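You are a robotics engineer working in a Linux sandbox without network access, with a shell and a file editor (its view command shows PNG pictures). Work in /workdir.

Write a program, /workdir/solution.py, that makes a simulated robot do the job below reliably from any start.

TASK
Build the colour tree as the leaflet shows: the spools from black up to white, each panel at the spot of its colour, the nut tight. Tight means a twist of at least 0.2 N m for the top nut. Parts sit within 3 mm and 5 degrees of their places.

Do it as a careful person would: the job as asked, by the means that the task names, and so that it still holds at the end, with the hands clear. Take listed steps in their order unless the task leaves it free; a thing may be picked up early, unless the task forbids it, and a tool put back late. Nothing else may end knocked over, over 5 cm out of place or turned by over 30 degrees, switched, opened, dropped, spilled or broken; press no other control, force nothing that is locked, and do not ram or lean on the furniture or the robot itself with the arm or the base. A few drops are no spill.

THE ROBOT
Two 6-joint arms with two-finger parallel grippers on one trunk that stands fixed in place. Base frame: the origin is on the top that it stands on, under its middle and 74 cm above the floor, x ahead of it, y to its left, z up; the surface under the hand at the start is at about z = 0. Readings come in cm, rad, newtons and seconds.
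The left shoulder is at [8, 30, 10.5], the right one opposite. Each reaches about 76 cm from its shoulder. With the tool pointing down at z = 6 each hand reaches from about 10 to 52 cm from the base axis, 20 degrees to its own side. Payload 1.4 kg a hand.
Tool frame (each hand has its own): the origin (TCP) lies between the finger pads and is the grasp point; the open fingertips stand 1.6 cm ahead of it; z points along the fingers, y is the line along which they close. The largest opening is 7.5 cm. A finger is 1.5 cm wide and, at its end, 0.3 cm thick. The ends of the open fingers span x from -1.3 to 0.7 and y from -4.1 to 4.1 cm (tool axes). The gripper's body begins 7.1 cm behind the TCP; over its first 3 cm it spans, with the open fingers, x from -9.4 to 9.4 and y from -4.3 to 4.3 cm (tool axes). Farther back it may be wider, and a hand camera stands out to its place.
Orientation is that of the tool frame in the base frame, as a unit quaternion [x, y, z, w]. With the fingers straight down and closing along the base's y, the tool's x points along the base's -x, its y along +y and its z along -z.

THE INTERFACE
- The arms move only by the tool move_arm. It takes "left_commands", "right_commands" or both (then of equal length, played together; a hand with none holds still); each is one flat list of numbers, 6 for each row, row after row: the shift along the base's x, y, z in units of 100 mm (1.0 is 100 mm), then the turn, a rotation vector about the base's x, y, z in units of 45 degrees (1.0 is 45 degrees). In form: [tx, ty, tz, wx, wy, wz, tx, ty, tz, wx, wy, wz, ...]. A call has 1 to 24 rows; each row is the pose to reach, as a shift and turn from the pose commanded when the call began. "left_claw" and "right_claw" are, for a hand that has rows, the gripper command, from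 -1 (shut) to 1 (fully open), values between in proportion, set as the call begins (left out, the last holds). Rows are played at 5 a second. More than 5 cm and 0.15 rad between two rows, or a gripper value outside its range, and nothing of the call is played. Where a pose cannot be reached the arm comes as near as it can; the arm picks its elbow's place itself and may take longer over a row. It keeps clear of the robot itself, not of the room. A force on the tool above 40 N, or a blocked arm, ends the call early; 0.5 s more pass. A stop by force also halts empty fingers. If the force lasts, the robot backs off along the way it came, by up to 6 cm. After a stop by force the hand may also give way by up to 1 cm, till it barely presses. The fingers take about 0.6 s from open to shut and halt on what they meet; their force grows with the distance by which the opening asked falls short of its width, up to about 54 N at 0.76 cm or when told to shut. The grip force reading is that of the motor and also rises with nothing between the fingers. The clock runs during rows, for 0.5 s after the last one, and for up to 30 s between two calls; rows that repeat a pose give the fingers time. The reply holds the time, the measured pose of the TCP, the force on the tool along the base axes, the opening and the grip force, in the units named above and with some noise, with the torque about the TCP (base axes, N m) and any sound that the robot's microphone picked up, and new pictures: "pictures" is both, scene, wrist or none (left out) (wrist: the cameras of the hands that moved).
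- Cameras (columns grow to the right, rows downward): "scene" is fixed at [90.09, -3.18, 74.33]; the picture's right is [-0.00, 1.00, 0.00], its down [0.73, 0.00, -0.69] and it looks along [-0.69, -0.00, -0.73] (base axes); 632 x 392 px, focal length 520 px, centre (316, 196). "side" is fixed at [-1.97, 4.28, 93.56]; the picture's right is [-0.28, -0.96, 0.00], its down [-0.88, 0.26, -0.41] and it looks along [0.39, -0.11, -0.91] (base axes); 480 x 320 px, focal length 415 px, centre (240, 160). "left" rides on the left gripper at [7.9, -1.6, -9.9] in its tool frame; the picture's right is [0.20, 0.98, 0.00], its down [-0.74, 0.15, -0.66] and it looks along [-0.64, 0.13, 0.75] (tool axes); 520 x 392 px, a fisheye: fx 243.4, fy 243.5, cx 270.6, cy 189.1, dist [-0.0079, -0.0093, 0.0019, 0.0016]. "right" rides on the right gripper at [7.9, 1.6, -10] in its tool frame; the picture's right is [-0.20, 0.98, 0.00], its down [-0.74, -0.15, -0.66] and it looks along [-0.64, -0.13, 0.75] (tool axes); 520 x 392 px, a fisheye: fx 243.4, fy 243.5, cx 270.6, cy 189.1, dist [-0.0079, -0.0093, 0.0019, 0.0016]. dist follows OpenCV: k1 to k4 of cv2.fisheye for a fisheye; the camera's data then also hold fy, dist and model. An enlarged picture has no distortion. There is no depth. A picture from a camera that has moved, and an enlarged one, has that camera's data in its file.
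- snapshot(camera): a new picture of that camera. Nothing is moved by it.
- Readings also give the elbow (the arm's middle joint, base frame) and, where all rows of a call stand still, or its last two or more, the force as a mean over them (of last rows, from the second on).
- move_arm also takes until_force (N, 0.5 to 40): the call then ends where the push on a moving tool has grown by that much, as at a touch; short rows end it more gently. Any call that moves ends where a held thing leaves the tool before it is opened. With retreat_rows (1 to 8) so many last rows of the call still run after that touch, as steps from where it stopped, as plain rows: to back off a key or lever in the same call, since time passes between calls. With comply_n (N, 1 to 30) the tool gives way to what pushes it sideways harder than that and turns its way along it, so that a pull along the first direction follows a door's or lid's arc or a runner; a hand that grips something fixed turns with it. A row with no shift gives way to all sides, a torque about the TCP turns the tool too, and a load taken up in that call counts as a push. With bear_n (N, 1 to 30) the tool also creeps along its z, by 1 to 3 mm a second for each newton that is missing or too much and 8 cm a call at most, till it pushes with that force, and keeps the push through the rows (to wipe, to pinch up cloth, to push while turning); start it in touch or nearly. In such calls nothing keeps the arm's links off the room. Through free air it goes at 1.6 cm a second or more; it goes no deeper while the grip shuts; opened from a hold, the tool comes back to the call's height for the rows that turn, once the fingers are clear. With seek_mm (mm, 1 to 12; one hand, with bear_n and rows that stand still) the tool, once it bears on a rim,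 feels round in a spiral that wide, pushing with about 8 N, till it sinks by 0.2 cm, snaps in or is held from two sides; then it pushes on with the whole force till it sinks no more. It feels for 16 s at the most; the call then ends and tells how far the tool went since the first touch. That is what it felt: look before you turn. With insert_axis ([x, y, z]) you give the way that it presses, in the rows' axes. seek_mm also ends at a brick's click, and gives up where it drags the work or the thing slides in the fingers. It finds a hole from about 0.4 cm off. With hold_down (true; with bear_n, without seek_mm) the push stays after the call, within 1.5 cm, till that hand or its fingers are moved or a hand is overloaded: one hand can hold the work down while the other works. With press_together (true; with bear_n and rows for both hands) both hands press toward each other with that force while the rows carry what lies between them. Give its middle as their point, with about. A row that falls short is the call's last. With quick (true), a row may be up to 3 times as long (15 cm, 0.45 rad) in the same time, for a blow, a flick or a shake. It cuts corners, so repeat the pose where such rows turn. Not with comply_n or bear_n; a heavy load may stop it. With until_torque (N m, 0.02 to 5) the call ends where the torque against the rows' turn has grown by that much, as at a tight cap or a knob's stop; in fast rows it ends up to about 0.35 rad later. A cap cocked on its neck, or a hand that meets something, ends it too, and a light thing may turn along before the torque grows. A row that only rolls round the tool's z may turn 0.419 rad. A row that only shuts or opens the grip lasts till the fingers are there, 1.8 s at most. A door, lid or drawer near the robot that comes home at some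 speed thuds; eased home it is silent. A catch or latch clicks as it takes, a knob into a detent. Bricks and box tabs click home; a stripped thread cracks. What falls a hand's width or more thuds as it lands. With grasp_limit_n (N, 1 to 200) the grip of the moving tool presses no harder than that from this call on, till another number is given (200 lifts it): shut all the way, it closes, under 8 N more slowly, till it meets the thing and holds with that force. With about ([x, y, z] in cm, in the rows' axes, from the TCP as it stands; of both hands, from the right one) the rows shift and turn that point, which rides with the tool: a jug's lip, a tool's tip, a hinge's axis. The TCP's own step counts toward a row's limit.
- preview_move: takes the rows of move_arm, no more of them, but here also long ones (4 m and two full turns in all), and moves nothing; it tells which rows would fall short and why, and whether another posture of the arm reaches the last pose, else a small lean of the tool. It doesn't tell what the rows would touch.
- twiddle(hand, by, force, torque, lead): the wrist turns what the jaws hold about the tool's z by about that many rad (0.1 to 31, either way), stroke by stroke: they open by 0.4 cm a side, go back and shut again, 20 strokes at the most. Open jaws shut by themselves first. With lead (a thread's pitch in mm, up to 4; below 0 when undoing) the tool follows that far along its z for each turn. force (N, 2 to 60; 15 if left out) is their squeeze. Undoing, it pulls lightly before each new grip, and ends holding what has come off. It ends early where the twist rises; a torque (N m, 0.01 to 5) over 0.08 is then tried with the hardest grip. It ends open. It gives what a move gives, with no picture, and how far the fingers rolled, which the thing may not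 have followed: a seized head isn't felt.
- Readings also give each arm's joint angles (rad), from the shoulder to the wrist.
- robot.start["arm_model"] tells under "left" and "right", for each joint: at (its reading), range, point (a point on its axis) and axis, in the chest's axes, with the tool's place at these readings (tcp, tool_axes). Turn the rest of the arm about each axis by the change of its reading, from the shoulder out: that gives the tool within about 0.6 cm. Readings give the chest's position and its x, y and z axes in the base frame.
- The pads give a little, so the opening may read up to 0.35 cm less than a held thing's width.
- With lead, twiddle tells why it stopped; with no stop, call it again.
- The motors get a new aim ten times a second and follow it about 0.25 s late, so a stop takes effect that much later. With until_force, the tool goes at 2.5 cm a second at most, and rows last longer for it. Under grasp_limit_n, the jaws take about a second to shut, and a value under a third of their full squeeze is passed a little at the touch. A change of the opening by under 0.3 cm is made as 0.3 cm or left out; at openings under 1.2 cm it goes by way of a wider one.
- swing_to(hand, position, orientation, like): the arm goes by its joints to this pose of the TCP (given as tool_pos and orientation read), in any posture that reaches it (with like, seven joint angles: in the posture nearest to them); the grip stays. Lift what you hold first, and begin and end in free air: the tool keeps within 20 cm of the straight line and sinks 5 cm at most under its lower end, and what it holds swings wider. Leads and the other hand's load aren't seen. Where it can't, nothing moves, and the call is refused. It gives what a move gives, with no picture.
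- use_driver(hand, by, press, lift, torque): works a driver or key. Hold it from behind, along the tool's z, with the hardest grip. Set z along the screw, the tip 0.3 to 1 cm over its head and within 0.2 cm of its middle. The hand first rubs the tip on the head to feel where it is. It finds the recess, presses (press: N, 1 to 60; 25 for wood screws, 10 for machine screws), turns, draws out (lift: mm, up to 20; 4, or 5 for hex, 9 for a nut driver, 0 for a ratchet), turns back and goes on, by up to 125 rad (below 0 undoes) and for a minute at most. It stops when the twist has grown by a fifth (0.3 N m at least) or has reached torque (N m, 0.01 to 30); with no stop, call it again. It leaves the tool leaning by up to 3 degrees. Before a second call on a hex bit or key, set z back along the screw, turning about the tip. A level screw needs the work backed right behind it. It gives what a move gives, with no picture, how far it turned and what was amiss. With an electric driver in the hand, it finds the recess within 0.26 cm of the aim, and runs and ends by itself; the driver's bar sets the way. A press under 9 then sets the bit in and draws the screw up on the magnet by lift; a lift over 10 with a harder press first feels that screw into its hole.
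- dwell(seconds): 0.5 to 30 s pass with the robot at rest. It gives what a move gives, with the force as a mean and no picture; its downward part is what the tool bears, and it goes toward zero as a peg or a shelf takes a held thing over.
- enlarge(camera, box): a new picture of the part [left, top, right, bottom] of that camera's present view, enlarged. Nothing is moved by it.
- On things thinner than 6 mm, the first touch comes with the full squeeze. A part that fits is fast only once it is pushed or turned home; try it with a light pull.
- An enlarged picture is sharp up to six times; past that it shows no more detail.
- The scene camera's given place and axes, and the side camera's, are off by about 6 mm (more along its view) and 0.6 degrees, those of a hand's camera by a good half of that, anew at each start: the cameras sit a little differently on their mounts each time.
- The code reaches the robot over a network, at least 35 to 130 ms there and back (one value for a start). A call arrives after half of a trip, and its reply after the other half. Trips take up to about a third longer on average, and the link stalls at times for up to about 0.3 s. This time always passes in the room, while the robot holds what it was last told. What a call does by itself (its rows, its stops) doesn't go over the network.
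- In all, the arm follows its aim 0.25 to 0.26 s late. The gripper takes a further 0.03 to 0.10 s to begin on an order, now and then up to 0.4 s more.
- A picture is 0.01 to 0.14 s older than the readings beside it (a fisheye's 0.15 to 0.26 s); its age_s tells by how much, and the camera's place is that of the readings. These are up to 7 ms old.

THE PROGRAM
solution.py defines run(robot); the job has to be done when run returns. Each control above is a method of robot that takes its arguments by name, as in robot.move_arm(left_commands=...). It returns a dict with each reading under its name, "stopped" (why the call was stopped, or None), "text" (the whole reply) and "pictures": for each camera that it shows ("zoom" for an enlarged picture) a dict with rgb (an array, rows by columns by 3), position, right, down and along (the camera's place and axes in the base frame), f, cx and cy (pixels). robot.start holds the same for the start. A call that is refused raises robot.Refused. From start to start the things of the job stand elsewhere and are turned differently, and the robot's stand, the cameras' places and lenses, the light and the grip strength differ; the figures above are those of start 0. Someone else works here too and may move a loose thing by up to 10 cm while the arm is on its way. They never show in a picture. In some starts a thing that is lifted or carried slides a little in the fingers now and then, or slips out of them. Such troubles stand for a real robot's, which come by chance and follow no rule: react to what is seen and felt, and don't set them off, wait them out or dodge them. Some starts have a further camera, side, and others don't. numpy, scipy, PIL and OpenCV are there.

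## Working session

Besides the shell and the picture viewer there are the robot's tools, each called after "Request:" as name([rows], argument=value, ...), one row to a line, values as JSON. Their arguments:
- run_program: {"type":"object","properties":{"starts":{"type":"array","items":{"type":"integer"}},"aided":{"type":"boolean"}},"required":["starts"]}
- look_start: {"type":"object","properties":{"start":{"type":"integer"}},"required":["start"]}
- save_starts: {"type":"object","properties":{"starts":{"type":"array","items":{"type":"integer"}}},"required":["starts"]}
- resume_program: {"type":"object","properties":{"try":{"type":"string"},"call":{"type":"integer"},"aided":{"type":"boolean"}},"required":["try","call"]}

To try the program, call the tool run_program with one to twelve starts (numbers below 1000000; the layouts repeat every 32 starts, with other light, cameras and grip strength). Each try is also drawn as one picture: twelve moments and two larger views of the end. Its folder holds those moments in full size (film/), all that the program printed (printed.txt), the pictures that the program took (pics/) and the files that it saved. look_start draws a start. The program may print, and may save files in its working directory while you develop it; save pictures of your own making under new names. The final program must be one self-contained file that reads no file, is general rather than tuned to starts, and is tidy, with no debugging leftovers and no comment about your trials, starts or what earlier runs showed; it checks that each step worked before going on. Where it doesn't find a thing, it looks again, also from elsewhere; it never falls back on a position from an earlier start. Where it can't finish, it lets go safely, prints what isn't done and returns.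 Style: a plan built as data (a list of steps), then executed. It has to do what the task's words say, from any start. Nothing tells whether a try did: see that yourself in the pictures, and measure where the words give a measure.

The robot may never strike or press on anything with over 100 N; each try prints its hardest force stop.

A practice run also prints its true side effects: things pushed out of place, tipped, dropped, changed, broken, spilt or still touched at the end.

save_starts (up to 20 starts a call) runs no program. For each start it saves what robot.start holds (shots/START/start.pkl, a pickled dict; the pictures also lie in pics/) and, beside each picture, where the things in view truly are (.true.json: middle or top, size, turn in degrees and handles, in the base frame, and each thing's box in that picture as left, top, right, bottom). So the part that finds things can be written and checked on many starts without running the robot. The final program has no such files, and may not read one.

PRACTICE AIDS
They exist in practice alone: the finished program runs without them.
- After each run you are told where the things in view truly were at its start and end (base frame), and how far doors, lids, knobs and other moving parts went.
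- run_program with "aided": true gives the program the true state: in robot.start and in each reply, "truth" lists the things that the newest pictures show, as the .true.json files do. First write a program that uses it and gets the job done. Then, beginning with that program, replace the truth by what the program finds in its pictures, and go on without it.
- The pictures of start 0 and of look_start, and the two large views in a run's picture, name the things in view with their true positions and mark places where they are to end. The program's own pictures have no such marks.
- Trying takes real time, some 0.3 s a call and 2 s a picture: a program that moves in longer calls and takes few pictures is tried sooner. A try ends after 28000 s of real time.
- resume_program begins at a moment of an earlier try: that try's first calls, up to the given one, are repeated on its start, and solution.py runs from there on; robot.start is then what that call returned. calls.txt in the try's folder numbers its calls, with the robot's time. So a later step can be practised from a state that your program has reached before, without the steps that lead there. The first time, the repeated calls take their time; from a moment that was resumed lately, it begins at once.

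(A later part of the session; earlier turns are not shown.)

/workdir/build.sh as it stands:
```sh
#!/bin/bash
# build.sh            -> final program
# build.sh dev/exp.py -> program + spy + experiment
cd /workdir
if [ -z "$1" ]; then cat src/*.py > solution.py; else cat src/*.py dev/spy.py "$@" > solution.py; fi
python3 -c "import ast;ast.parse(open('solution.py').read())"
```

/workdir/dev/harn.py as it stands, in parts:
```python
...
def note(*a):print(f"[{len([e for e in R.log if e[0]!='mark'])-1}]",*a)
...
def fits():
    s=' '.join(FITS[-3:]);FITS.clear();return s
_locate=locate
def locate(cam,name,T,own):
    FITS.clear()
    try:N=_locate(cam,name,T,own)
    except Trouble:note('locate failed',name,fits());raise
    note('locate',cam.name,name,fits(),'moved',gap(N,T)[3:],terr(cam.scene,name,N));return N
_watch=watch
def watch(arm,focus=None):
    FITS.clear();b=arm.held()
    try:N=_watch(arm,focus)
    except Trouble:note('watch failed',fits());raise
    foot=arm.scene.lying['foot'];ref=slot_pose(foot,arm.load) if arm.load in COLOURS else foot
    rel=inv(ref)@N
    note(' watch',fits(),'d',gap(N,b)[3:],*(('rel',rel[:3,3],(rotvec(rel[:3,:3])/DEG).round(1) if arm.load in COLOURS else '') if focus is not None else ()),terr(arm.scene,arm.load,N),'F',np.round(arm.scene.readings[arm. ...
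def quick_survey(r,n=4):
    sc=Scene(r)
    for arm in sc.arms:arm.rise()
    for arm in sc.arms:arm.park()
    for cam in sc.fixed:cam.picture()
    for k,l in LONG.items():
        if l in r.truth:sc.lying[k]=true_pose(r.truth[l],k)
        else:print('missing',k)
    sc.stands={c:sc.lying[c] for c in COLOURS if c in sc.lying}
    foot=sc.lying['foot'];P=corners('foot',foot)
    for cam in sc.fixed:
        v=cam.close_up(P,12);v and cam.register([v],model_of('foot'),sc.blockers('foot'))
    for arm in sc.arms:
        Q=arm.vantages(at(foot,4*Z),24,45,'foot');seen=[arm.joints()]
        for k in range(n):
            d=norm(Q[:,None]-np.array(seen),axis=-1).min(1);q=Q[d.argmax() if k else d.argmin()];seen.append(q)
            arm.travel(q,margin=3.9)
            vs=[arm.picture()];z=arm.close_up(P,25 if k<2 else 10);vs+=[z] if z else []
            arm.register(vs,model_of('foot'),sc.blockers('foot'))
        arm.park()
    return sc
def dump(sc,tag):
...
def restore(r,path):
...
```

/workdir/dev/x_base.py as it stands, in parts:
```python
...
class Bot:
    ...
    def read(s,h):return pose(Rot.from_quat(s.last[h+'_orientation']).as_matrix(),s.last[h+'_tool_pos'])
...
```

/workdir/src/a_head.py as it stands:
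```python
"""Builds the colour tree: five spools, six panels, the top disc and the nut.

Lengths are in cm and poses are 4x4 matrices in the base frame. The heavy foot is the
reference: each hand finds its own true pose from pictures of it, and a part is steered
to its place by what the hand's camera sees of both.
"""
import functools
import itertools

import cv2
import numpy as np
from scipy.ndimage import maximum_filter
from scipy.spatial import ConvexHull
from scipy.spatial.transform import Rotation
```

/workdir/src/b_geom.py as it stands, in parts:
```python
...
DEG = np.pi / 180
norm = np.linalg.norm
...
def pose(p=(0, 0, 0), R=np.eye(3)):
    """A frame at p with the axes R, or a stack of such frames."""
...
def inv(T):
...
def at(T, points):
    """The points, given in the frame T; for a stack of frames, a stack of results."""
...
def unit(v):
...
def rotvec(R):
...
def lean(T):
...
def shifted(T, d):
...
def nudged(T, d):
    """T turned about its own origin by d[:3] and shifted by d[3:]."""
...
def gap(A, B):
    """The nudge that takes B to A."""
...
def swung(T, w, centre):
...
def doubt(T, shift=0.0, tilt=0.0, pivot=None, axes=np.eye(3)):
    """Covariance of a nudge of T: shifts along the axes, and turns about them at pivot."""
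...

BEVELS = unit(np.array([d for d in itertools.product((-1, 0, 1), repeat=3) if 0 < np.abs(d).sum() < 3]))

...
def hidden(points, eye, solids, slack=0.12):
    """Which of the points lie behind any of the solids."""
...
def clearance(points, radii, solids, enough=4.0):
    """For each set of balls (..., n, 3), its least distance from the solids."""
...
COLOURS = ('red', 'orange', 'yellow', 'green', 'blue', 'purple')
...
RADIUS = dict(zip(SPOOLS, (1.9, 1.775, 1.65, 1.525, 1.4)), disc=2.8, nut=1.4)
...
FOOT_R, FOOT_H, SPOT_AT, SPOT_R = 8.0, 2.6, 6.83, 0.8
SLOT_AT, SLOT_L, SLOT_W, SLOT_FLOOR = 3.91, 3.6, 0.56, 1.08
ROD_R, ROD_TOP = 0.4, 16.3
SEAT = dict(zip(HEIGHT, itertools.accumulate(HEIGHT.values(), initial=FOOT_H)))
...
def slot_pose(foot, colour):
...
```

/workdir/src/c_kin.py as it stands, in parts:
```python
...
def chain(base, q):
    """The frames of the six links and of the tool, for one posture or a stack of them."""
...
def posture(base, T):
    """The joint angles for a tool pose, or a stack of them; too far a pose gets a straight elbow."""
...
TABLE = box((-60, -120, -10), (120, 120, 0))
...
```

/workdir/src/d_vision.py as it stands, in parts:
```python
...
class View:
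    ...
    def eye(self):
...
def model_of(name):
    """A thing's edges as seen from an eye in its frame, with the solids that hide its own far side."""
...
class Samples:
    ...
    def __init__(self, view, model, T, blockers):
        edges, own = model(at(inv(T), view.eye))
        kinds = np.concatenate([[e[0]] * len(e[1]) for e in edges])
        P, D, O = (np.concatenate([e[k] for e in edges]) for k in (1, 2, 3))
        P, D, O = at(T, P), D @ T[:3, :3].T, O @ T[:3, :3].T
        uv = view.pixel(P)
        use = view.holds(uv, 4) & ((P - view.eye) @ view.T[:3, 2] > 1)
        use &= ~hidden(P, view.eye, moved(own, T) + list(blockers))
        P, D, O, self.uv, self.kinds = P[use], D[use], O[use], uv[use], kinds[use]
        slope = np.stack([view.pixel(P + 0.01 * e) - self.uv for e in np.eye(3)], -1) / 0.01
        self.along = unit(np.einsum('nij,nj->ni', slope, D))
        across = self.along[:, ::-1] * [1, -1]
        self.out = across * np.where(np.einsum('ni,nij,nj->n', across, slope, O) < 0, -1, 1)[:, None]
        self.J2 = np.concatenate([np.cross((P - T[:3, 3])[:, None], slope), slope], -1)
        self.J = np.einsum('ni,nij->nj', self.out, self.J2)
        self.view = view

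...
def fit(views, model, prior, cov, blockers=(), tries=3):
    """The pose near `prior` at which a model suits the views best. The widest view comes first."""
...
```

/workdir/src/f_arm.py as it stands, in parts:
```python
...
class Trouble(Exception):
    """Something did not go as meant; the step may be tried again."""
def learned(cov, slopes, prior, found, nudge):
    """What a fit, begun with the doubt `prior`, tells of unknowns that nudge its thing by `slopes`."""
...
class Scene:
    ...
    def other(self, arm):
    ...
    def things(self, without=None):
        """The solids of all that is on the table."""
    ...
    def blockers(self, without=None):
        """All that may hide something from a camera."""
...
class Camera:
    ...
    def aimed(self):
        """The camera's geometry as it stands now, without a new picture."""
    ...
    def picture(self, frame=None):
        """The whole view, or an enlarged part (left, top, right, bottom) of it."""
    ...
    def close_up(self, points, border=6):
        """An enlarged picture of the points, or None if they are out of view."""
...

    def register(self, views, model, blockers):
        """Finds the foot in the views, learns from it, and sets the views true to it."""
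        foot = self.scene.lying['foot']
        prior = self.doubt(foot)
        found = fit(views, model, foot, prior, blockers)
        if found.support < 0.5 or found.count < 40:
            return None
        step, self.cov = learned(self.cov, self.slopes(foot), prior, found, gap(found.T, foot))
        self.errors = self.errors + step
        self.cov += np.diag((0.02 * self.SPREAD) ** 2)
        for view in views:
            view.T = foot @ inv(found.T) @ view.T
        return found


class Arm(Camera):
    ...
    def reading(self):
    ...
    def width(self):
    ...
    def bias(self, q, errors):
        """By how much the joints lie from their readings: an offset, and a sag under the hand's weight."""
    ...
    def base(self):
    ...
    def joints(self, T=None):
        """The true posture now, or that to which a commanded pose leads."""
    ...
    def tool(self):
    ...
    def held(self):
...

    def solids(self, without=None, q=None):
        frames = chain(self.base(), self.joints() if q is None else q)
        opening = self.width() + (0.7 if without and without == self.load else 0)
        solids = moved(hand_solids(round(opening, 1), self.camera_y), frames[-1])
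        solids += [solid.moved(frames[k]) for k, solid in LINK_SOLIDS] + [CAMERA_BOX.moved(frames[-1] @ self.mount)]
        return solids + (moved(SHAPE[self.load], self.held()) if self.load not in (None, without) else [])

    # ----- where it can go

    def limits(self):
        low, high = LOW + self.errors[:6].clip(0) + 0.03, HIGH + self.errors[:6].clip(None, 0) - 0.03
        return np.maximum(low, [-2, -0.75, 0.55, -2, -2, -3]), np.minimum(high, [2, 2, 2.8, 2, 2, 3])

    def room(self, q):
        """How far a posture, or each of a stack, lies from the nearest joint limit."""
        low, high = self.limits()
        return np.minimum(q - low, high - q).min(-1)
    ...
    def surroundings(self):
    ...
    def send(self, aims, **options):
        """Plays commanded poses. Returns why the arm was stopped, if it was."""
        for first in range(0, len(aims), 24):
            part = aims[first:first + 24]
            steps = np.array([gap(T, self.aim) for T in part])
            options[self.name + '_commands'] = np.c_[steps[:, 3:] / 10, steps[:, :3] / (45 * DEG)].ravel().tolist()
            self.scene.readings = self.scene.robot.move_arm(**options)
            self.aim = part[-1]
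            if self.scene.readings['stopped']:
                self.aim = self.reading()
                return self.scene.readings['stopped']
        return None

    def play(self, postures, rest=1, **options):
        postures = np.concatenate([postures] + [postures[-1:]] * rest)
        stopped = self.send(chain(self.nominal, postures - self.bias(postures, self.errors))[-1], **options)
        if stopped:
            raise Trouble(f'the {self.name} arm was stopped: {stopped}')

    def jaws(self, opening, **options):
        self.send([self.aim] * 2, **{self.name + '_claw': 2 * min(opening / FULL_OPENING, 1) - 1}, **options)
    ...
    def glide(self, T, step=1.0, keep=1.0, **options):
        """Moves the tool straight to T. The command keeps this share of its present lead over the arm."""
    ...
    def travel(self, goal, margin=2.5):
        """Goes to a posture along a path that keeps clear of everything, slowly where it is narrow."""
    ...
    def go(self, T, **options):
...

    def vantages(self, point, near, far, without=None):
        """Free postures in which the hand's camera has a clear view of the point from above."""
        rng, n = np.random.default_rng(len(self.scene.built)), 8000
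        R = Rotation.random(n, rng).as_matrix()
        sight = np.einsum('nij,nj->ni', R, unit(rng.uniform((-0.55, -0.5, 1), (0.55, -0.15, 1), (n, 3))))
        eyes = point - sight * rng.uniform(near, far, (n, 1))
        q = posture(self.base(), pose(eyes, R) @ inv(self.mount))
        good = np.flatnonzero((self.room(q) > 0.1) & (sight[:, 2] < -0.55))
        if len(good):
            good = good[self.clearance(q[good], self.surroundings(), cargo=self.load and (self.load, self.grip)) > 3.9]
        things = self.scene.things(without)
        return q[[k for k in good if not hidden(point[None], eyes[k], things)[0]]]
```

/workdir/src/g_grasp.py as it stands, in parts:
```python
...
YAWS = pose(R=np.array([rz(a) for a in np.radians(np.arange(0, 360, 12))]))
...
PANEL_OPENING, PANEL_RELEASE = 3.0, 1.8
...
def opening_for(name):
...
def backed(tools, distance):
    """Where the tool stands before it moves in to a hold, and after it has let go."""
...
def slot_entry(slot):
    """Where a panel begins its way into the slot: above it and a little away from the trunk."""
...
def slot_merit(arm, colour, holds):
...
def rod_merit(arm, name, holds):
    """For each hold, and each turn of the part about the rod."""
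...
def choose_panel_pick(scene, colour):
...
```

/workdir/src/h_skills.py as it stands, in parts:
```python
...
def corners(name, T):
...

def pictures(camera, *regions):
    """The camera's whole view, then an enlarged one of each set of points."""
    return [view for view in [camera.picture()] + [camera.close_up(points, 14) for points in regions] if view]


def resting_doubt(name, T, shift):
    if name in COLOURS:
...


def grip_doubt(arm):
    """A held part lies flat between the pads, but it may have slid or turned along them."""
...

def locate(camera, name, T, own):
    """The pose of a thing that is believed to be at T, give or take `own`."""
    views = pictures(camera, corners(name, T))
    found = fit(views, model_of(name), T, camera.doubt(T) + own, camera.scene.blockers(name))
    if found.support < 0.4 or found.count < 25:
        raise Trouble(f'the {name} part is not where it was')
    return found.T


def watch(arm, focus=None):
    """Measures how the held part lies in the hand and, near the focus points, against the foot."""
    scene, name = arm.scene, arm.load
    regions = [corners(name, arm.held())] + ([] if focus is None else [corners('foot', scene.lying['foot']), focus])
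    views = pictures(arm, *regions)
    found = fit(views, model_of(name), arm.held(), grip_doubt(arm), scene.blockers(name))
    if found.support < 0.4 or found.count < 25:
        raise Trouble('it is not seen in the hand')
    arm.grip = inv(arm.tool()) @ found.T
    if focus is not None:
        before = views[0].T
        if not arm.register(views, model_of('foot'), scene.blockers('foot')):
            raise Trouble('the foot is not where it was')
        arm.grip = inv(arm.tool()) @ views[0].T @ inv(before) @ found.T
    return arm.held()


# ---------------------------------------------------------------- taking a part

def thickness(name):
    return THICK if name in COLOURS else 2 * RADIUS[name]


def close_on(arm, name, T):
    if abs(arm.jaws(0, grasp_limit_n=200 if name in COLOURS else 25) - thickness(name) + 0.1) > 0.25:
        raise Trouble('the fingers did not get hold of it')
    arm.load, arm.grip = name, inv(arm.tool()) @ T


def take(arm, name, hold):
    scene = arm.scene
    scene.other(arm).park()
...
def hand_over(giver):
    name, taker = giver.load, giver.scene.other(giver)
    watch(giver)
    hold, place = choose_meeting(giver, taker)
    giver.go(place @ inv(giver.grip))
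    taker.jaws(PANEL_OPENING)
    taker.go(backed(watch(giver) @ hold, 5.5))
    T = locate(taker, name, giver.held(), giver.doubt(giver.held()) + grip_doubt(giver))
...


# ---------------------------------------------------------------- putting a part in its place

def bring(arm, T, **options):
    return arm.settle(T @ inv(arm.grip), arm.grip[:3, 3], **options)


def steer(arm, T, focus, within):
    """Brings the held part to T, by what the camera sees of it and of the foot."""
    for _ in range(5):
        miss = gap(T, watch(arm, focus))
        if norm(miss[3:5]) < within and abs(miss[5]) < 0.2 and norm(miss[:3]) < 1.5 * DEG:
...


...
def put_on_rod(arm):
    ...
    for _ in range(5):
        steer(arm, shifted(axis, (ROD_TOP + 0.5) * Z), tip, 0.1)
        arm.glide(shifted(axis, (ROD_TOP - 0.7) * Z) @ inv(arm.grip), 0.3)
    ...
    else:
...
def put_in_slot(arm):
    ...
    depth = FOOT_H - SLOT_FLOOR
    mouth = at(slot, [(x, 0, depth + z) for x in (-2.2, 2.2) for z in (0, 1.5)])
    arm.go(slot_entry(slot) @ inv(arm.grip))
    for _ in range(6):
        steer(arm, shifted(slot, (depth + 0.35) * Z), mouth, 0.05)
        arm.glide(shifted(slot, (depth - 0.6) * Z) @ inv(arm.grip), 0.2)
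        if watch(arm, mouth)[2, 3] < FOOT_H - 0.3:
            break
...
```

View /tmp/a.png

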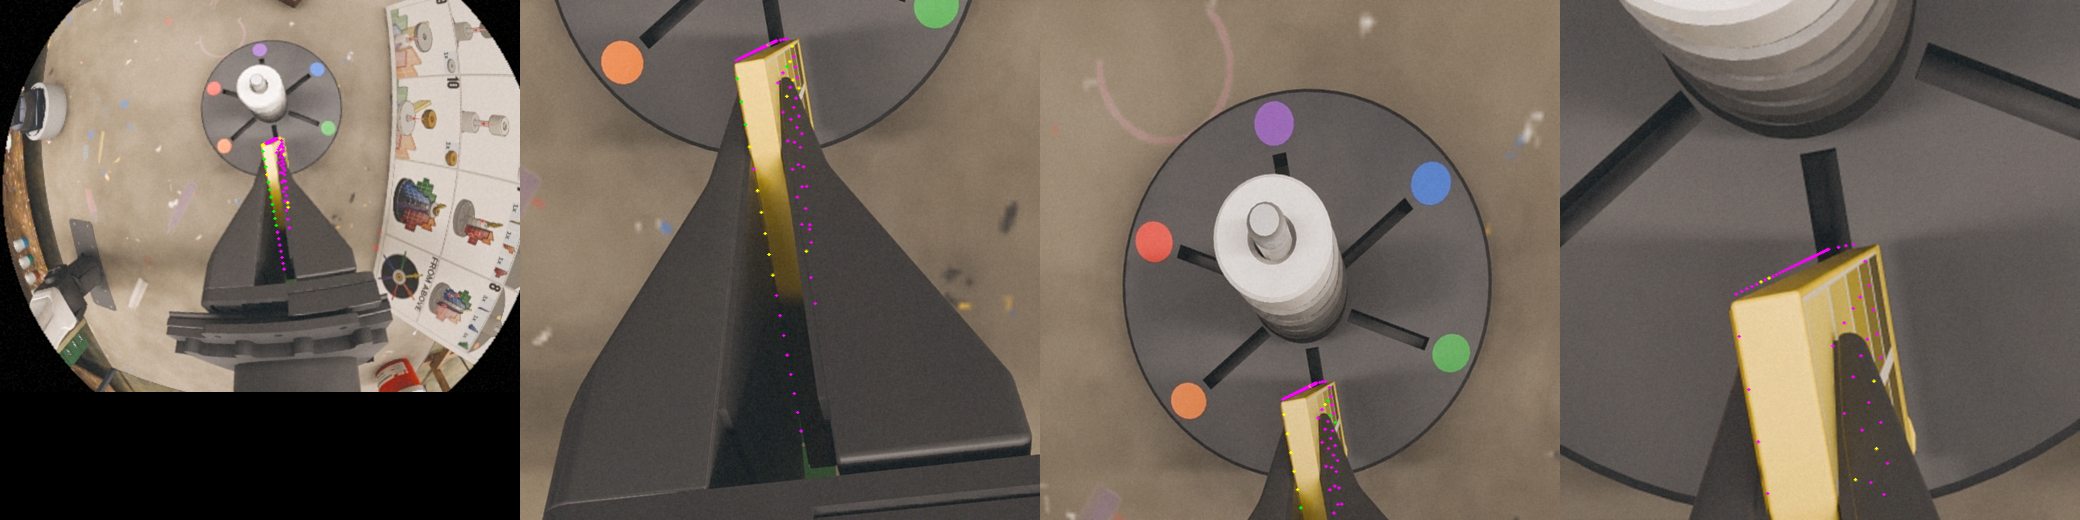

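```bash
cd /workdir; export OMP_NUM_THREADS=1 OPENBLAS_NUM_THREADS=1; python3 - <<'E'
p='src/d_vision.py';s=open(p).read()
s=s.replace('''        use &= ~hidden(P, view.eye''','''        use &= np.arange(len(P)) % np.ceil(0.5 / (norm(np.cross(D, unit(P - view.eye)), axis=1) + 0.05)) == 0
        use &= ~hidden(P, view.eye''')
open(p,'w').write(s)
p='src/f_arm.py';s=open(p).read()
s=s.replace("(0.7 if without and without == self.load else 0)","(0.7 if without == self.load and without in RADIUS else 0)")
a=s.index('    def vantages')
s=s[:a]+'''    def vantages(self, point, near, far, steep=0.55):
        """Free postures in which the hand's camera looks down at the point, and the camera's places."""
        rng, n = np.random.default_rng(len(self.scene.built)), 12000
        R = Rotation.random(n, rng).as_matrix()
        sight = np.einsum('nij,nj->ni', R, unit(rng.uniform((-0.55, -0.5, 1), (0.55, -0.15, 1), (n, 3))))
        eyes = point - sight * rng.uniform(near, far, (n, 1))
        q = posture(self.base(), pose(eyes, R) @ inv(self.mount))
        good = np.flatnonzero((self.room(q) > 0.1) & (sight[:, 2] < -steep))
        if len(good):
            good = good[self.clearance(q[good], self.surroundings(), cargo=self.load and (self.load, self.grip)) > 3.9]
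        return q[good], eyes[good]
'''
s=s.replace('''    def register(self, views, model, blockers):
        """Finds the foot in the views, learns from it, and sets the views true to it."""
        foot = self.scene.lying['foot']
        prior = self.doubt(foot)
        found = fit(views, model, foot, prior, blockers)
''','''    def pictures(self, *regions):
        """An enlarged picture of each set of points that is in view."""
        return [view for view in (self.close_up(points, 12) for points in regions) if view]

    def register(self, views):
        """Finds the foot in the views, learns from it, and sets the views true to it."""
        foot = self.scene.lying['foot']
        prior = self.doubt(foot)
        found = fit(views, model_of('foot'), foot, prior, self.scene.blockers('foot'))
''')
s=s.replace('''    # ----- where it can go
''','''    def pictures(self, *regions):
        return [self.picture()] + super().pictures(*regions)

    # ----- where it can go
''')
open(p,'w').write(s)
p='src/b_geom.py';s=open(p).read()
s=s.replace('''BEVELS =''','''def carried(cov, A, B):
    """The doubt about B that comes of a doubt about A, if the two move as one."""
    M = np.eye(6)
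    M[3:, :3] = np.cross(np.eye(3), B[:3, 3] - A[:3, 3]).T
    return M @ cov @ M.T


BEVELS =''',1)
open(p,'w').write(s)
p='src/h_skills.py';s=open(p).read()
a=s.index('def pictures');b=s.index('def resting_doubt');s=s[:a]+s[b:]
a=s.index('def locate');b=s.index('# ---------------------------------------------------------------- taking')
s=s[:a]+'''def locate(camera, name, T, own):
    """The pose of a thing that is believed to be at T, give or take `own`."""
    views = camera.pictures(corners(name, T))
    found = fit(views, model_of(name), T, camera.doubt(T) + own, camera.scene.blockers(name))
    if found.support < 0.4 or found.count < 25:
        raise Trouble(f'the {name} part is not where it was')
    return found.T


def check_grip(arm):
    """Makes sure that the part is still in the hand, and measures how it lies there."""
    if abs(arm.width() - thickness(arm.load) + 0.1) > 0.25:
        raise Trouble('it has slipped from the fingers')
    with contextlib.suppress(Trouble):
        arm.grip = inv(arm.tool()) @ locate(arm, arm.load, arm.held(), grip_doubt(arm))
    return arm.held()


def post_observer(arm, T, points):
    """Brings a hand's camera to where it sees the points, and the panel at T from the side."""
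    q, eyes = arm.vantages(points.mean(0), 20, 55, 0.35)
    solids = arm.scene.things() + arm.scene.other(arm).solids()
    way = at(inv(T), eyes)
    worth = np.abs(unit(way)[:, 1]).clip(0, 0.6) - 0.01 * norm(way, axis=1)
    seen = np.array([1 - hidden(points, eye, solids).mean() for eye in eyes])
    if seen.any():
        arm.travel(q[np.argmax(seen + worth)], margin=3.5)


def watch(arm, focus, helpers=()):
    """Measures where the held part is against the foot, with every camera that sees the focus points."""
    scene, name, foot = arm.scene, arm.load, arm.scene.lying['foot']
    T = arm.held()
    cov, witnesses = grip_doubt(arm) + arm.doubt(T), 0
    for camera in (arm, *helpers):
        if camera is not arm and hidden(focus, camera.aimed().eye, scene.blockers()).mean() > 0.7:
            continue
        views = camera.pictures(np.r_[corners(name, T), corners('foot', foot)], corners(name, T), focus)
        anchor = views and camera.register(views)
        if anchor:
            blur = carried(anchor.cov, foot, T) + doubt(T, 0.02, 0.1 * DEG)
            found = fit(views, model_of(name), T, cov + blur, scene.blockers(name))
            if found.support > 0.4 and found.count > 25:
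                step, cov = learned(cov, np.eye(6), cov + blur, found, gap(found.T, T))
                T, witnesses = nudged(T, step), witnesses + 1
                arm.grip = inv(arm.tool()) @ T
    if not witnesses:
        raise Trouble('no camera sees it together with the foot')
    return T


'''+s[b:]
s=s.replace("    watch(giver)\n","    check_grip(giver)\n").replace("backed(watch(giver) @ hold","backed(check_grip(giver) @ hold")
s=s.replace("def steer(arm, T, focus, within):","def steer(arm, T, within, *sights):").replace("miss = gap(T, watch(arm, focus))","miss = gap(T, watch(arm, *sights))")
s=s.replace("* Z), tip, 0.1)","* Z), 0.1, tip)")
s=s.replace('''    for _ in range(6):
        steer(arm, shifted(slot, (depth + 0.35) * Z), mouth, 0.05)''','''    post_observer(scene.other(arm), slot, mouth)
    sights = mouth, [scene.other(arm)] + scene.fixed
    for _ in range(6):
        steer(arm, shifted(slot, (depth + 0.35) * Z), 0.05, *sights)''').replace("watch(arm, mouth)","watch(arm, *sights)")
s=s.replace("for x in (-2.2, 2.2) for z in (0, 1.5)])","for x in (-1.9, 0, 1.9) for z in (0.1, 1.5)])")
s=s.replace("mouth = at(slot, [(x, 0, depth + z) for x in (-1.9, 0, 1.9) for z in (0.1, 1.5)])","mouth = at(slot, list(itertools.product((-1.9, 0, 1.9), (-0.4, 0.4), (depth + 0.1, depth + 1.5))))")
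open(p,'w').write(s)
p='src/a_head.py';s=open(p).read();s=s.replace('import functools','import contextlib\nimport functools');open(p,'w').write(s)
p='dev/harn.py';s=open(p).read()
s=s.replace("def watch(arm,focus=None):","def watch(arm,focus,*a):").replace("_watch(arm,focus)","_watch(arm,focus,*a)").replace("FITS[-3:]","FITS[-8:]")
s=s.replace("v.register","XX").replace("v=cam.close_up(P,12);v and cam.register([v],model_of('foot'),sc.blockers('foot'))","v=cam.pictures(P);v and cam.register(v)")
s=s.replace("Q=arm.vantages(at(foot,4*Z),24,45,'foot')","Q,E=arm.vantages(at(foot,4*Z),24,45);Q=Q[[not hidden(at(foot,[4*Z]),e,sc.things('foot'))[0] for e in E]]").replace("arm.register(vs,model_of('foot'),sc.blockers('foot'))","arm.register(vs)")
open(p,'w').write(s)
E
cat > dev/e8.py <<'E'
def main(r):
    sc=restore(r,'/workdir/runs/011_start0/state_yellow_held.pkl')
    put_in_slot(sc.arms[1]);dump(sc,'yellow')
E
./build.sh dev/harn.py dev/e8.py
```

```text
(no output)
```

Request:
resume_program(try="011_start0", call=363, aided=true)

```text
start 0: the program ran to its end; ended at 556 s after 357 calls; force stops 0; side effects: none; picture: runs/012_start0/film.png
truly, at the start (base frame, cm): colour tree foot middle [40.0, -3.3, 8.2], turned 161.0 degrees; black spool middle [8.1, -11.7, 1.2], turned -48.0 degrees; dark grey spool middle [21.2, 2.6, 1.2], turned 59.0 degrees; middle grey spool middle [30.2, -26.7, 1.2], turned -100.0 degrees; light grey spool middle [15.1, -3.5, 1.2], turned 4.0 degrees; white spool middle [16.7, 9.6, 1.2], turned -3.0 degrees; red colour panel middle [43.7, -25.5, 7.4], turned 11.0 degrees; orange colour panel middle [44.5, 19.7, 7.4], turned -33.0 degrees; yellow colour panel middle [44.9, -31.6, 7.4], turned 11.0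 degrees; green colour panel middle [42.5, -19.5, 7.4], turned 11.0 degrees; blue colour panel middle [41.1, 14.5, 7.4], turned -33.0 degrees; purple colour panel middle [47.9, 25.1, 7.3], turned -33.0 degrees; top disc middle [25.2, 18.5, 0.4], turned -100.0 degrees; top nut middle [27.9, -36.2, 0.9], turned -19.0 degrees; slotted stand middle [43.3, 20.2, 1.1], turned -33.0 degrees; slotted stand middle [42.5, -26.0, 1.1], turned 11.0 degrees
truly, at the end (base frame, cm): colour tree foot middle [40.0, -3.3, 8.2], turned 161.0 degrees; black spool middle [40.0, -3.3, 3.8], turned 17.0 degrees; dark grey spool middle [40.1, -3.3, 6.2], turned 41.0 degrees; middle grey spool middle [40.0, -3.3, 8.6], turned -115.0 degrees; light grey spool middle [40.0, -3.3, 11.0], turned 89.0 degrees; white spool middle [40.0, -3.3, 13.4], turned -55.0 degrees; red colour panel middle [43.7, -25.5, 7.4], turned 11.0 degrees; orange colour panel middle [44.5, 19.7, 7.4], turned -33.0 degrees; yellow colour panel middle [41.1, -9.0, 7.8], turned -80.0 degrees; green colour panel middle [42.5, -19.5, 7.4], turned 11.0 degrees; blue colour panel middle [41.1, 14.5, 7.4], turned -33.0 degrees; purple colour panel middle [47.9, 25.1, 7.3], turned -33.0 degrees; top disc middle [25.2, 18.5, 0.4], turned -100.0 degrees; top nut middle [27.9, -36.2, 0.9], turned -19.0 degrees; slotted stand middle [42.5, -26.0, 1.1], turned 11.0 degrees; leaflet middle [64.9, -8.3, 13.3], turned -89.0 degrees
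[-0.2 -0.1 -0.1] err[-0.02 -0.02  0.09] tilt 0.2/0 yaw -0.1 F [ 1. -0. -0.]
[171]  watch 0.89/583 0.72/76 0.83/224 0.72/385 0.94/396 0.74/333 d [ 0.03 -0.15  0.16] rel [-0.02 -0.37  1.61] [-1.   0.  -0.6] err[-0.04 -0.04  0.04] tilt 1.0/1 yaw -0.6 F [ 3. -3. 11.]
[186]  watch 0.86/593 0.76/72 0.84/305 0.78/404 0.87/450 0.81/302 0.94/405 0.72/331 d [ 0.01 -0.1  -0.11] rel [ 0.37 -0.11  1.93] [-0.2 -1.2 -0.2] err[-0.02 -0.04  0.1 ] tilt 1.2/1 yaw -0.2 F [-4. -0. -2.]
[205]  watch 0.81/587 0.71/80 0.78/290 0.74/387 0.83/458 0.80/300 0.94/395 0.71/335 d [-0.1   0.15 -0.1 ] rel [-0.11 -0.06  1.73] [ 0.3 -0.1  0.1] err[0.02 0.   0.07] tilt 0.3/0 yaw 0.1 F [3. 1. 0.]
[224]  watch 0.84/587 0.62/76 0.84/286 0.76/389 0.83/461 0.81/315 0.94/400 0.71/331 d [-0.01 -0.01  0.02] rel [-0.01 -0.13  1.91] [ 0.2 -0.   0.3] err[-0.01 -0.02  0.04] tilt 0.2/0 yaw 0.3 F [0. 0. 2.]
[243]  watch 0.79/569 0.73/74 0.85/290 0.79/402 0.89/472 0.84/279 0.91/399 0.73/336 d [ 0.13 -0.03  0.1 ] rel [-0.03  0.28  2.08] [0.6 0.  0.5] err[-0.05 -0.03  0.11] tilt 0.6/1 yaw 0.5 F [-4. -1. -1.]
[262]  watch 0.86/587 0.76/76 0.82/293 0.77/389 0.88/464 0.81/300 0.94/402 0.72/334 d [-0.05  0.05 -0.06] rel [-0.03  0.02  1.88] [0.4 0.  0.4] err[-0.08  0.02  0.1 ] tilt 0.4/0 yaw 0.4 F [ 1. -1.  0.]
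[274]  watch 0.84/587 0.68/71 0.84/228 0.71/379 0.93/397 0.76/334 d [ 0.09 -0.4   0.1 ] rel [-0.11 -0.24  1.61] [-0.4  0.   0. ] err[-0.08 -0.03  0.04] tilt 0.4/0 yaw 0.0 F [-3. -2.  3.]
[289]  watch 0.83/581 0.76/68 0.84/293 0.80/401 0.89/471 0.81/299 0.94/402 0.73/328 d [-0.   -0.03 -0.06] rel [0.04 0.05 2.18] [ 0.1 -0.6  0.3] err[-0.03 -0.06  0.04] tilt 0.7/1 yaw 0.3 F [-3. -1. -1.]
[308]  watch 0.85/592 0.72/68 0.81/289 0.75/390 0.84/461 0.80/292 0.93/401 0.71/333 d [-0.02  0.02 -0.11] rel [-0.01 -0.09  1.82] [ 0.3 -0.6  0.1] err[-0.01 -0.04  0.07] tilt 0.7/1 yaw 0.1 F [4. 0. 1.]
[325]  watch 0.87/581 0.74/72 0.84/285 0.77/383 0.88/464 0.80/289 0.93/398 0.72/333 d [-0.01  0.03  0.04] rel [-0.03 -0.01  1.93] [ 0.5 -0.6  0.1] err[-0.05 -0.01  0.08] tilt 0.8/1 yaw 0.1 F [-2. -0. -2.]
[340]  watch 0.87/574 0.70/60 0.75/255 0.74/352 0.83/467 0.81/263 0.85/402 0.71/299 d [-0.08  0.12  0.03] rel [ 0.05 -0.02  1.14] [-0.1 -0.6  0. ] err[-0.08  0.02  0.09] tilt 0.7/1 yaw 0.0 F [-0.  1.  1.]
[355]  watch 0.87/554 0.69/56 0.76/268 0.74/332 0.84/481 0.83/269 0.87/396 0.69/298 d [ 0.16 -0.18  0.01] rel [-0.04  0.01  0.01] [-0.1  0.9 -0.6] err[-0.06 -0.07  0.11] tilt 1.0/1 yaw 0.4 F [ 3. -2.  6.]
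[357] state yellow
```

```bash
cd /workdir; sed -e 's/watch [0-9./ ]* d/d/' runs/012_start0/printed.txt | head -12
```

```text
[18]  d [0.2  0.22 0.18] rel [1.47 0.34 3.24] [ 1.8 -0.1  0.7] err[-0.05  0.    0.08] tilt 1.8/2 yaw -0.3 F [-0.  0. -0.]
[37]  d [ 0.09 -0.07 -0.06] rel [ 0.09 -0.01  1.65] [-0.7 -0.1 -0.2] err[ 0.   -0.07  0.08] tilt 0.7/1 yaw -0.2 F [3. 0. 1.]
[56]  d [-0.02 -0.02 -0.01] rel [ 0.01 -0.01  1.92] [-0.6 -0.1 -0.1] err[-0.02  0.01  0.06] tilt 0.6/1 yaw -0.1 F [ 2. -0.  1.]
[64]  d [ 0.03 -0.16  0.16] rel [-0.15 -0.34  1.65] [-0.7  0.1 -0.3] err[-0.07 -0.01  0.08] tilt 0.7/0 yaw -0.3 F [ 3. -2.  9.]
[79]  d [ 0.03  0.02 -0.11] rel [-0.31 -0.02  2.24] [0.2 0.1 0.1] err[-0.07 -0.01  0.07] tilt 0.2/0 yaw 0.1 F [-4. -1. -1.]
[98]  d [-0.11  0.18 -0.03] rel [-0.13 -0.16  1.61] [-0.5  0.  -0.1] err[-0.    0.    0.04] tilt 0.5/0 yaw -0.1 F [4. 1. 1.]
[116]  d [-0.01 -0.08  0.05] rel [ 0.07 -0.04  1.93] [-0.2 -0.1 -0.1] err[-0.07 -0.06  0.06] tilt 0.3/0 yaw -0.1 F [-2. -0. -2.]
[135]  d [ 0.02 -0.02 -0.05] rel [0.07 0.03 1.75] [-0.4 -0.1 -0.1] err[-0.09 -0.05  0.08] tilt 0.5/0 yaw -0.1 F [ 2. -0.  1.]
[154]  d [ 0.06 -0.07 -0.01] rel [0.06 0.12 1.86] [-0.2 -0.1 -0.1] err[-0.02 -0.02  0.09] tilt 0.2/0 yaw -0.1 F [ 1. -0. -0.]
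[171]  d [ 0.03 -0.15  0.16] rel [-0.02 -0.37  1.61] [-1.   0.  -0.6] err[-0.04 -0.04  0.04] tilt 1.0/1 yaw -0.6 F [ 3. -3. 11.]
[186]  d [ 0.01 -0.1  -0.11] rel [ 0.37 -0.11  1.93] [-0.2 -1.2 -0.2] err[-0.02 -0.04  0.1 ] tilt 1.2/1 yaw -0.2 F [-4. -0. -2.]
[205]  d [-0.1   0.15 -0.1 ] rel [-0.11 -0.06  1.73] [ 0.3 -0.1  0.1] err[0.02 0.   0.07] tilt 0.3/0 yaw 0.1 F [3. 1. 0.]
```

```bash
cd /workdir; cat > dev/e9.py <<'E'
def main(r):
    sc=restore(r,'/workdir/runs/011_start0/state_yellow_held.pkl');arm=sc.arms[1];name='yellow'
    slot=slot_pose(sc.lying['foot'],name);depth=FOOT_H-SLOT_FLOOR
    mouth=at(slot,list(itertools.product((-1.9,0,1.9),(-.4,.4),(depth+.1,depth+1.5))))
    arm.go(slot_entry(slot)@inv(arm.grip));post_observer(sc.other(arm),slot,mouth)
    S=mouth,[sc.other(arm)]
    def w(tag):
        b=inv(slot)@arm.held();T=inv(slot)@_watch(arm,*S)
        print(tag,'read',b[:3,3],'seen',T[:3,3],(rotvec(T[:3,:3])/DEG).round(1),'lead',((arm.joints(arm.aim)-arm.joints())/DEG).round(1));return T
    w('entry');bring(arm,shifted(slot,(depth+1.5)*Z));w('top');dump(sc,'top')
    low=shifted(arm.aim,-1.0*Z)
    for k in range(7):
        arm.send([shifted(low,z*Z) for z in (.5,1,1.5,1.5)])
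        arm.send([shifted(low,z*Z) for z in (1.2,.9,.6,.4,.2,.1,0,0)])
        T=w('stroke')
        if k in(2,4):low=shifted(low,slot[:3,:3]@((0,0,depth+.4)-T[:3,3]))
    for off in((0,0),(0,.2),(.2,-.2),(-.15,-.1),(.3,.3)):
        bring(arm,slot@pose((*off,depth+.35)));w('hover')
        t0=arm.scene.readings['time']
        st=arm.send([arm.aim]*2,bear_n=6,seek_mm=5,insert_axis=[0,0,-1])
        print(st,round(arm.scene.readings['time']-t0,1),arm.scene.readings['text'][:260].split('\n')[0])
        arm.aim=arm.reading();w('seek')
        arm.glide(shifted(arm.tool(),2.2*Z),.5);w('up')
E
./build.sh dev/harn.py dev/e9.py
```

```text
(no output)
```

Request:
resume_program(try="011_start0", call=363)

```text
start 0: the program ran to its end; ended at 590 s after 238 calls; force stops 0; side effects: ct yellow is still touched; picture: runs/013_start0/film.png
truly, at the start (base frame, cm): colour tree foot middle [40.0, -3.3, 8.2], turned 161.0 degrees; black spool middle [8.1, -11.7, 1.2], turned -48.0 degrees; dark grey spool middle [21.2, 2.6, 1.2], turned 59.0 degrees; middle grey spool middle [30.2, -26.7, 1.2], turned -100.0 degrees; light grey spool middle [15.1, -3.5, 1.2], turned 4.0 degrees; white spool middle [16.7, 9.6, 1.2], turned -3.0 degrees; red colour panel middle [43.7, -25.5, 7.4], turned 11.0 degrees; orange colour panel middle [44.5, 19.7, 7.4], turned -33.0 degrees; yellow colour panel middle [44.9, -31.6, 7.4], turned 11.0 degrees; green colour panel middle [42.5, -19.5, 7.4], turned 11.0 degrees; blue colour panel middle [41.1, 14.5, 7.4], turned -33.0 degrees; purple colour panel middle [47.9, 25.1, 7.3], turned -33.0 degrees; top disc middle [25.2, 18.5, 0.4], turned -100.0 degrees; top nut middle [27.9, -36.2, 0.9], turned -19.0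 degrees; slotted stand middle [43.3, 20.2, 1.1], turned -33.0 degrees; slotted stand middle [42.5, -26.0, 1.1], turned 11.0 degrees
truly, at the end (base frame, cm): colour tree foot middle [40.0, -3.3, 8.2], turned 161.0 degrees; black spool middle [40.0, -3.2, 3.8], turned 23.0 degrees; dark grey spool middle [40.1, -3.3, 6.2], turned 47.0 degrees; middle grey spool middle [40.0, -3.3, 8.6], turned -109.0 degrees; light grey spool middle [40.0, -3.3, 11.0], turned 95.0 degrees; white spool middle [40.0, -3.3, 13.4], turned -49.0 degrees; red colour panel middle [43.7, -25.6, 7.4], turned 12.0 degrees; orange colour panel middle [44.5, 19.7, 7.4], turned -33.0 degrees; yellow colour panel middle [42.0, -9.6, 10.2], turned -79.0 degrees; green colour panel middle [42.6, -20.2, 7.3], turned 12.0 degrees; blue colour panel middle [41.1, 14.5, 7.4], turned -33.0 degrees; purple colour panel middle [47.9, 25.1, 7.3], turned -33.0 degrees; top disc middle [25.2, 18.5, 0.4], turned -100.0 degrees; top nut middle [27.9, -36.2, 0.9], turned -19.0 degrees; slotted stand middle [42.5, -26.1, 1.1], turned 12.0 degrees; leaflet middle [64.9, -8.3, 13.3], turned -89.0 degrees
] seen [ 0.16 -0.34  1.87] [-0.6 -0.1 -0.2] lead [ 0.   0.   0.1 -0.4 -0.5  0.3]
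stroke read [ 0.08 -0.36  1.84] seen [ 0.14 -0.32  1.84] [-0.6 -0.1 -0. ] lead [-0.  -0.   0.  -0.3 -0.4  0.3]
stroke read [0.11 0.08 2.02] seen [0.09 0.07 2.03] [-0.5 -0.  -0. ] lead [ 0.1  0.1  0.2 -0.4 -0.5  0.5]
stroke read [-0.01  0.01  1.99] seen [0.05 0.02 1.95] [-0.6 -0.  -0.1] lead [-0.  -0.   0.2 -0.5 -0.5  0.4]
stroke read [ 0.02 -0.03  1.86] seen [-0.01 -0.02  1.89] [-0.6 -0.  -0.1] lead [ 0.  -0.   0.  -0.4 -0.4  0.4]
stroke read [0.05 0.01 1.98] seen [-0.02 -0.01  1.97] [-0.6 -0.  -0.2] lead [ 0.1 -0.1  0.3 -0.6 -0.4  0.4]
hover read [-0.08  0.02  1.87] seen [-0.04  0.02  1.88] [-0.6  0.  -0.1] lead [ 0.  -0.1  0.3 -0.5 -0.4  0.3]
None 19.9 time: 489.3
seek read [-0.48  0.21 -0.1 ] seen [-0.77 -0.02  0.07] [-2.9  3.4 -0.7] lead [0. 0. 0. 0. 0. 0.]
up read [0.03 0.54 1.71] seen [0.71 0.58 1.63] [-1.7 -0.9 -0.3] lead [ 0.1 -0.1 -0.2  1.1 -1.8  0.3]
hover read [0.05 0.21 1.93] seen [0.16 0.34 1.88] [ 0.4 -0.3 -0. ] lead [ 0.1  0.1 -0.2  1.5 -4.1  1. ]
None 19.9 time: 517.8
seek read [-0.71  0.13 -0.18] seen [ 0.05 -0.02 -0.  ] [-2.8  0.1 -0.1] lead [0. 0. 0. 0. 0. 0.]
up read [0.54 0.1  1.16] seen [0.05 0.03 0.96] [-2.9  1.   0.1] lead [-0.3 -0.5 -0.7  1.2 -1.6 -0. ]
hover read [ 0.2  -0.14  1.87] seen [0.49 0.08 1.86] [ 1.  -0.7 -0.4] lead [ 0.  -0.2 -1.1  3.2 -4.9  0.9]
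stopped in row 2 (right hand): it sank and bears again, or is held from two sides; the commanded pose is now the measured one 6.6 time: 534.2
seek read [-0.52 -0.   -0.  ] seen [-0.02  0.06 -0.  ] [ 0.6 -0.3 -0.5] lead [0. 0. 0. 0. 0. 0.]
up read [0.02 0.02 1.76] seen [-0.03 -0.02  1.75] [ 0.1 -0.2 -0.6] lead [ 0.1 -0.1 -0.8  0.8  0.  -0. ]
hover read [-0.12 -0.12  1.85] seen [-0.1  -0.16  1.78] [ 0.1 -0.3 -0.7] lead [ 0.1 -0.3 -0.3  0.5  0.1  0.1]
stopped in row 2 (right hand): it sank and bears again, or is held from two sides; the commanded pose is now the measured one 15.9 time: 556.7
seek read [-0.75 -0.02 -0.07] seen [0.04 0.03 0.  ] [-0.8  0.3 -0.8] lead [0. 0. 0. 0. 0. 0.]
up read [0.03 0.12 1.93] seen [0.03 0.11 1.87] [-1.   0.3 -0.9] lead [ 0.1 -0.5 -0.   0.3  0.2  0.1]
hover read [0.29 0.18 1.86] seen [0.26 0.15 1.9 ] [-0.2  0.1 -0. ] lead [ 0.1  0.4 -0.9  0.3  0.4 -0.2]
None 19.0 time: 585.4
seek read [-1.11  0.34  1.42] seen [-0.17  0.55  1.62] [ 0.9 -0.8  0.6] lead [0. 0. 0. 0. 0. 0.]
up read [1.12 0.91 2.49] seen [1.25 0.71 2.25] [ 0.3 -4.6 -0.4] lead [ 0.1 -0.6 -0.3  1.  -3.3  0.2]
```

```bash
cd /workdir; head -6 runs/013_start0/printed.txt
```

```text
entry read [1.73 0.15 3.08] seen [1.49 0.45 3.24] [ 1.7 -0.1  0.2] lead [-0.1  0.   0.4 -0.1 -0.6  0.2]
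top read [0.05 0.07 2.99] seen [0.24 0.08 2.95] [ 0.3 -0.   0.1] lead [ 0.   0.1  0.2  0.1 -0.6  0.7]
[21] state top
stroke read [ 0.22 -0.23  1.95] seen [ 0.24 -0.25  1.97] [-0.5 -0.1 -0.1] lead [-0.  -0.1  0.5 -0.7 -0.5  0.4]
stroke read [ 0.27 -0.29  1.88] seen [ 0.16 -0.34  1.87] [-0.6 -0.1 -0.2] lead [ 0.   0.   0.1 -0.4 -0.5  0.3]
stroke read [ 0.08 -0.36  1.84] seen [ 0.14 -0.32  1.84] [-0.6 -0.1 -0. ] lead [-0.  -0.   0.  -0.3 -0.4  0.3]
```

```bash
cd /workdir; python3 - <<'E'
p='src/h_skills.py';s=open(p).read()
a=s.index('def bring(');
s=s[:a]+'''def steer(arm, T, within, *sights):
    """Lowers the held part to T in the same short stroke again and again, and mends the aim
    by what is seen: the joints' friction and play then act alike each time."""
    arm.glide(shifted(T, STROKE * Z) @ inv(arm.grip), keep=0)
    aim = shifted(arm.aim, -0.75 * STROKE * Z)
    for count in range(8):
        arm.slide(aim, STROKE * np.array([0.6, 0.9, 0.9, 0.7, 0.5, 0.3, 0.15, 0.05, 0, 0]))
        miss = gap(T, watch(arm, *sights))
        askew = norm(miss[:3]) > (1.3 + 0.3 * count) * DEG
        if norm(miss[3:5]) < within * (1 + count / 6) and abs(miss[5]) < 0.2 and not askew:
            return
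        aim = shifted(swung(aim, miss[:3] * askew, (aim @ arm.grip)[:3, 3]), miss[3:] * (0.8 if count > 1 else 1))
    raise Trouble('it does not come to rest over its place')


def enter(arm, T, depth, within, *sights):
    """Sets the held part just over the mouth T of its place, and lets it in by so much."""
    for _ in range(5):
        steer(arm, shifted(T, HOVER * Z), within, *sights)
        arm.slide(arm.aim, np.linspace(0, -HOVER - depth, 7)[1:])
        if watch(arm, *sights)[2, 3] < T[2, 3] - depth / 2:
            return
        arm.slide(arm.aim, [0.5, 1.0, 1.5])
    raise Trouble('it does not go in')


def let_go(arm, T, opening):
    scene, name = arm.scene, arm.load
    arm.jaws(opening)
    arm.load, scene.lying[name] = None, T
    scene.built.append(name)


def put_on_rod(arm):
    scene, name = arm.scene, arm.load
    axis = scene.lying['foot'] @ YAWS[rod_merit(arm, name, inv(arm.grip)).argmax()]
    tip = at(axis, (ROD_TOP + 0.5) * Z + 1.2 * BEVELS)
    arm.go(shifted(axis, (ROD_TOP + 1.8) * Z) @ inv(arm.grip))
    watch(arm, tip)
    enter(arm, shifted(axis, ROD_TOP * Z), 0.7, 0.13, tip)
    heights = np.arange(ROD_TOP - 0.8, SEAT[name] + 0.15, -0.2)
    tools = np.array([shifted(axis, z * Z) @ inv(arm.grip) for z in heights])
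    q = posture(arm.base(), tools)
    good = (arm.room(q) > 0) & (arm.clearance(q, scene.things() + [TABLE], opening_for(name)) > 0.3)
    last = np.argmin(np.r_[good, False]) - 1
    for k in range(last % 10, last + 1, 10):
        arm.glide(tools[k])
    let_go(arm, shifted(axis, SEAT[name] * Z), opening_for(name))
    arm.glide(backed(arm.tool(), 5))


def put_in_slot(arm):
    scene, name = arm.scene, arm.load
    slot = slot_pose(scene.lying['foot'], name)
    mouth = shifted(slot, (FOOT_H - SLOT_FLOOR) * Z)
    focus = at(mouth, list(itertools.product((-1.9, 0, 1.9), (-0.4, 0.4), (0.1, 1.5))))
    arm.go(slot_entry(slot) @ inv(arm.grip))
    post_observer(scene.other(arm), slot, focus)
    sights = focus, [scene.other(arm)] + scene.fixed
    watch(arm, *sights)
    enter(arm, mouth, 0.55, 0.05, *sights)
    arm.slide(arm.aim, np.linspace(0, slot[2, 3] - arm.held()[2, 3] - 0.25, 6)[1:])
    watch(arm, *sights)
    let_go(arm, slot, PANEL_RELEASE)
    arm.glide(backed(arm.tool(), 3.5))
'''
s=s.replace('''# ---------------------------------------------------------------- putting a part in its place
''','''# ---------------------------------------------------------------- putting a part in its place

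STROKE, HOVER = 1.3, 0.35

''')
open(p,'w').write(s)
p='src/f_arm.py';s=open(p).read()
s=s.replace('''    def play(self, postures, rest=1, **options):
        postures = np.concatenate([postures] + [postures[-1:]] * rest)
        stopped = self.send(chain(self.nominal, postures - self.bias(postures, self.errors))[-1], **options)
        if stopped:
            raise Trouble(f'the {self.name} arm was stopped: {stopped}')
''','''    def play(self, postures, rest=1, **options):
        postures = np.concatenate([postures] + [postures[-1:]] * rest)
        self.send(chain(self.nominal, postures - self.bias(postures, self.errors))[-1], **options)

    def slide(self, aim, heights):
        self.send([shifted(aim, z * Z) for z in heights])
''').replace('''        """Plays commanded poses. Returns why the arm was stopped, if it was."""''','''        """Plays commanded poses."""''').replace('''                return self.scene.readings['stopped']
        return None
''','''                raise Trouble(f"the {self.name} arm was {self.scene.readings['stopped']}")
''')
open(p,'w').write(s)
p='dev/harn.py';s=open(p).read()
a=s.index("    note(' watch'");b=s.index("def quick_survey")
s=s[:a]+'''    ax=rotvec(rel[:3,:3])/DEG if arm.load in COLOURS else np.array([lean(rel)/DEG])
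    note('  w',min(FITS),len(FITS)//2,rel[:3,3],ax.round(1),'Fz',round(arm.scene.readings[arm.name+'_contact_force'][2]));return N
'''+s[b:]
open(p,'w').write(s)
E
cat > dev/e8.py <<'E'
def main(r):
    sc=restore(r,'/workdir/runs/011_start0/state_yellow_held.pkl')
    put_in_slot(sc.arms[1]);dump(sc,'yellow')
    for n in ('orange','red','purple','blue','green'):
        arm,h=choose_panel_pick(sc,n);note(n,arm.name)
        take(arm,n,h);check_grip(arm)
        while slot_merit(arm,n,inv(arm.grip))<0:
            arm=hand_over(arm);note('handed',arm.width());check_grip(arm)
        dump(sc,n+'_held')
        put_in_slot(arm);dump(sc,n)
E
./build.sh dev/harn.py dev/e8.py
```

```text
(no output)
```

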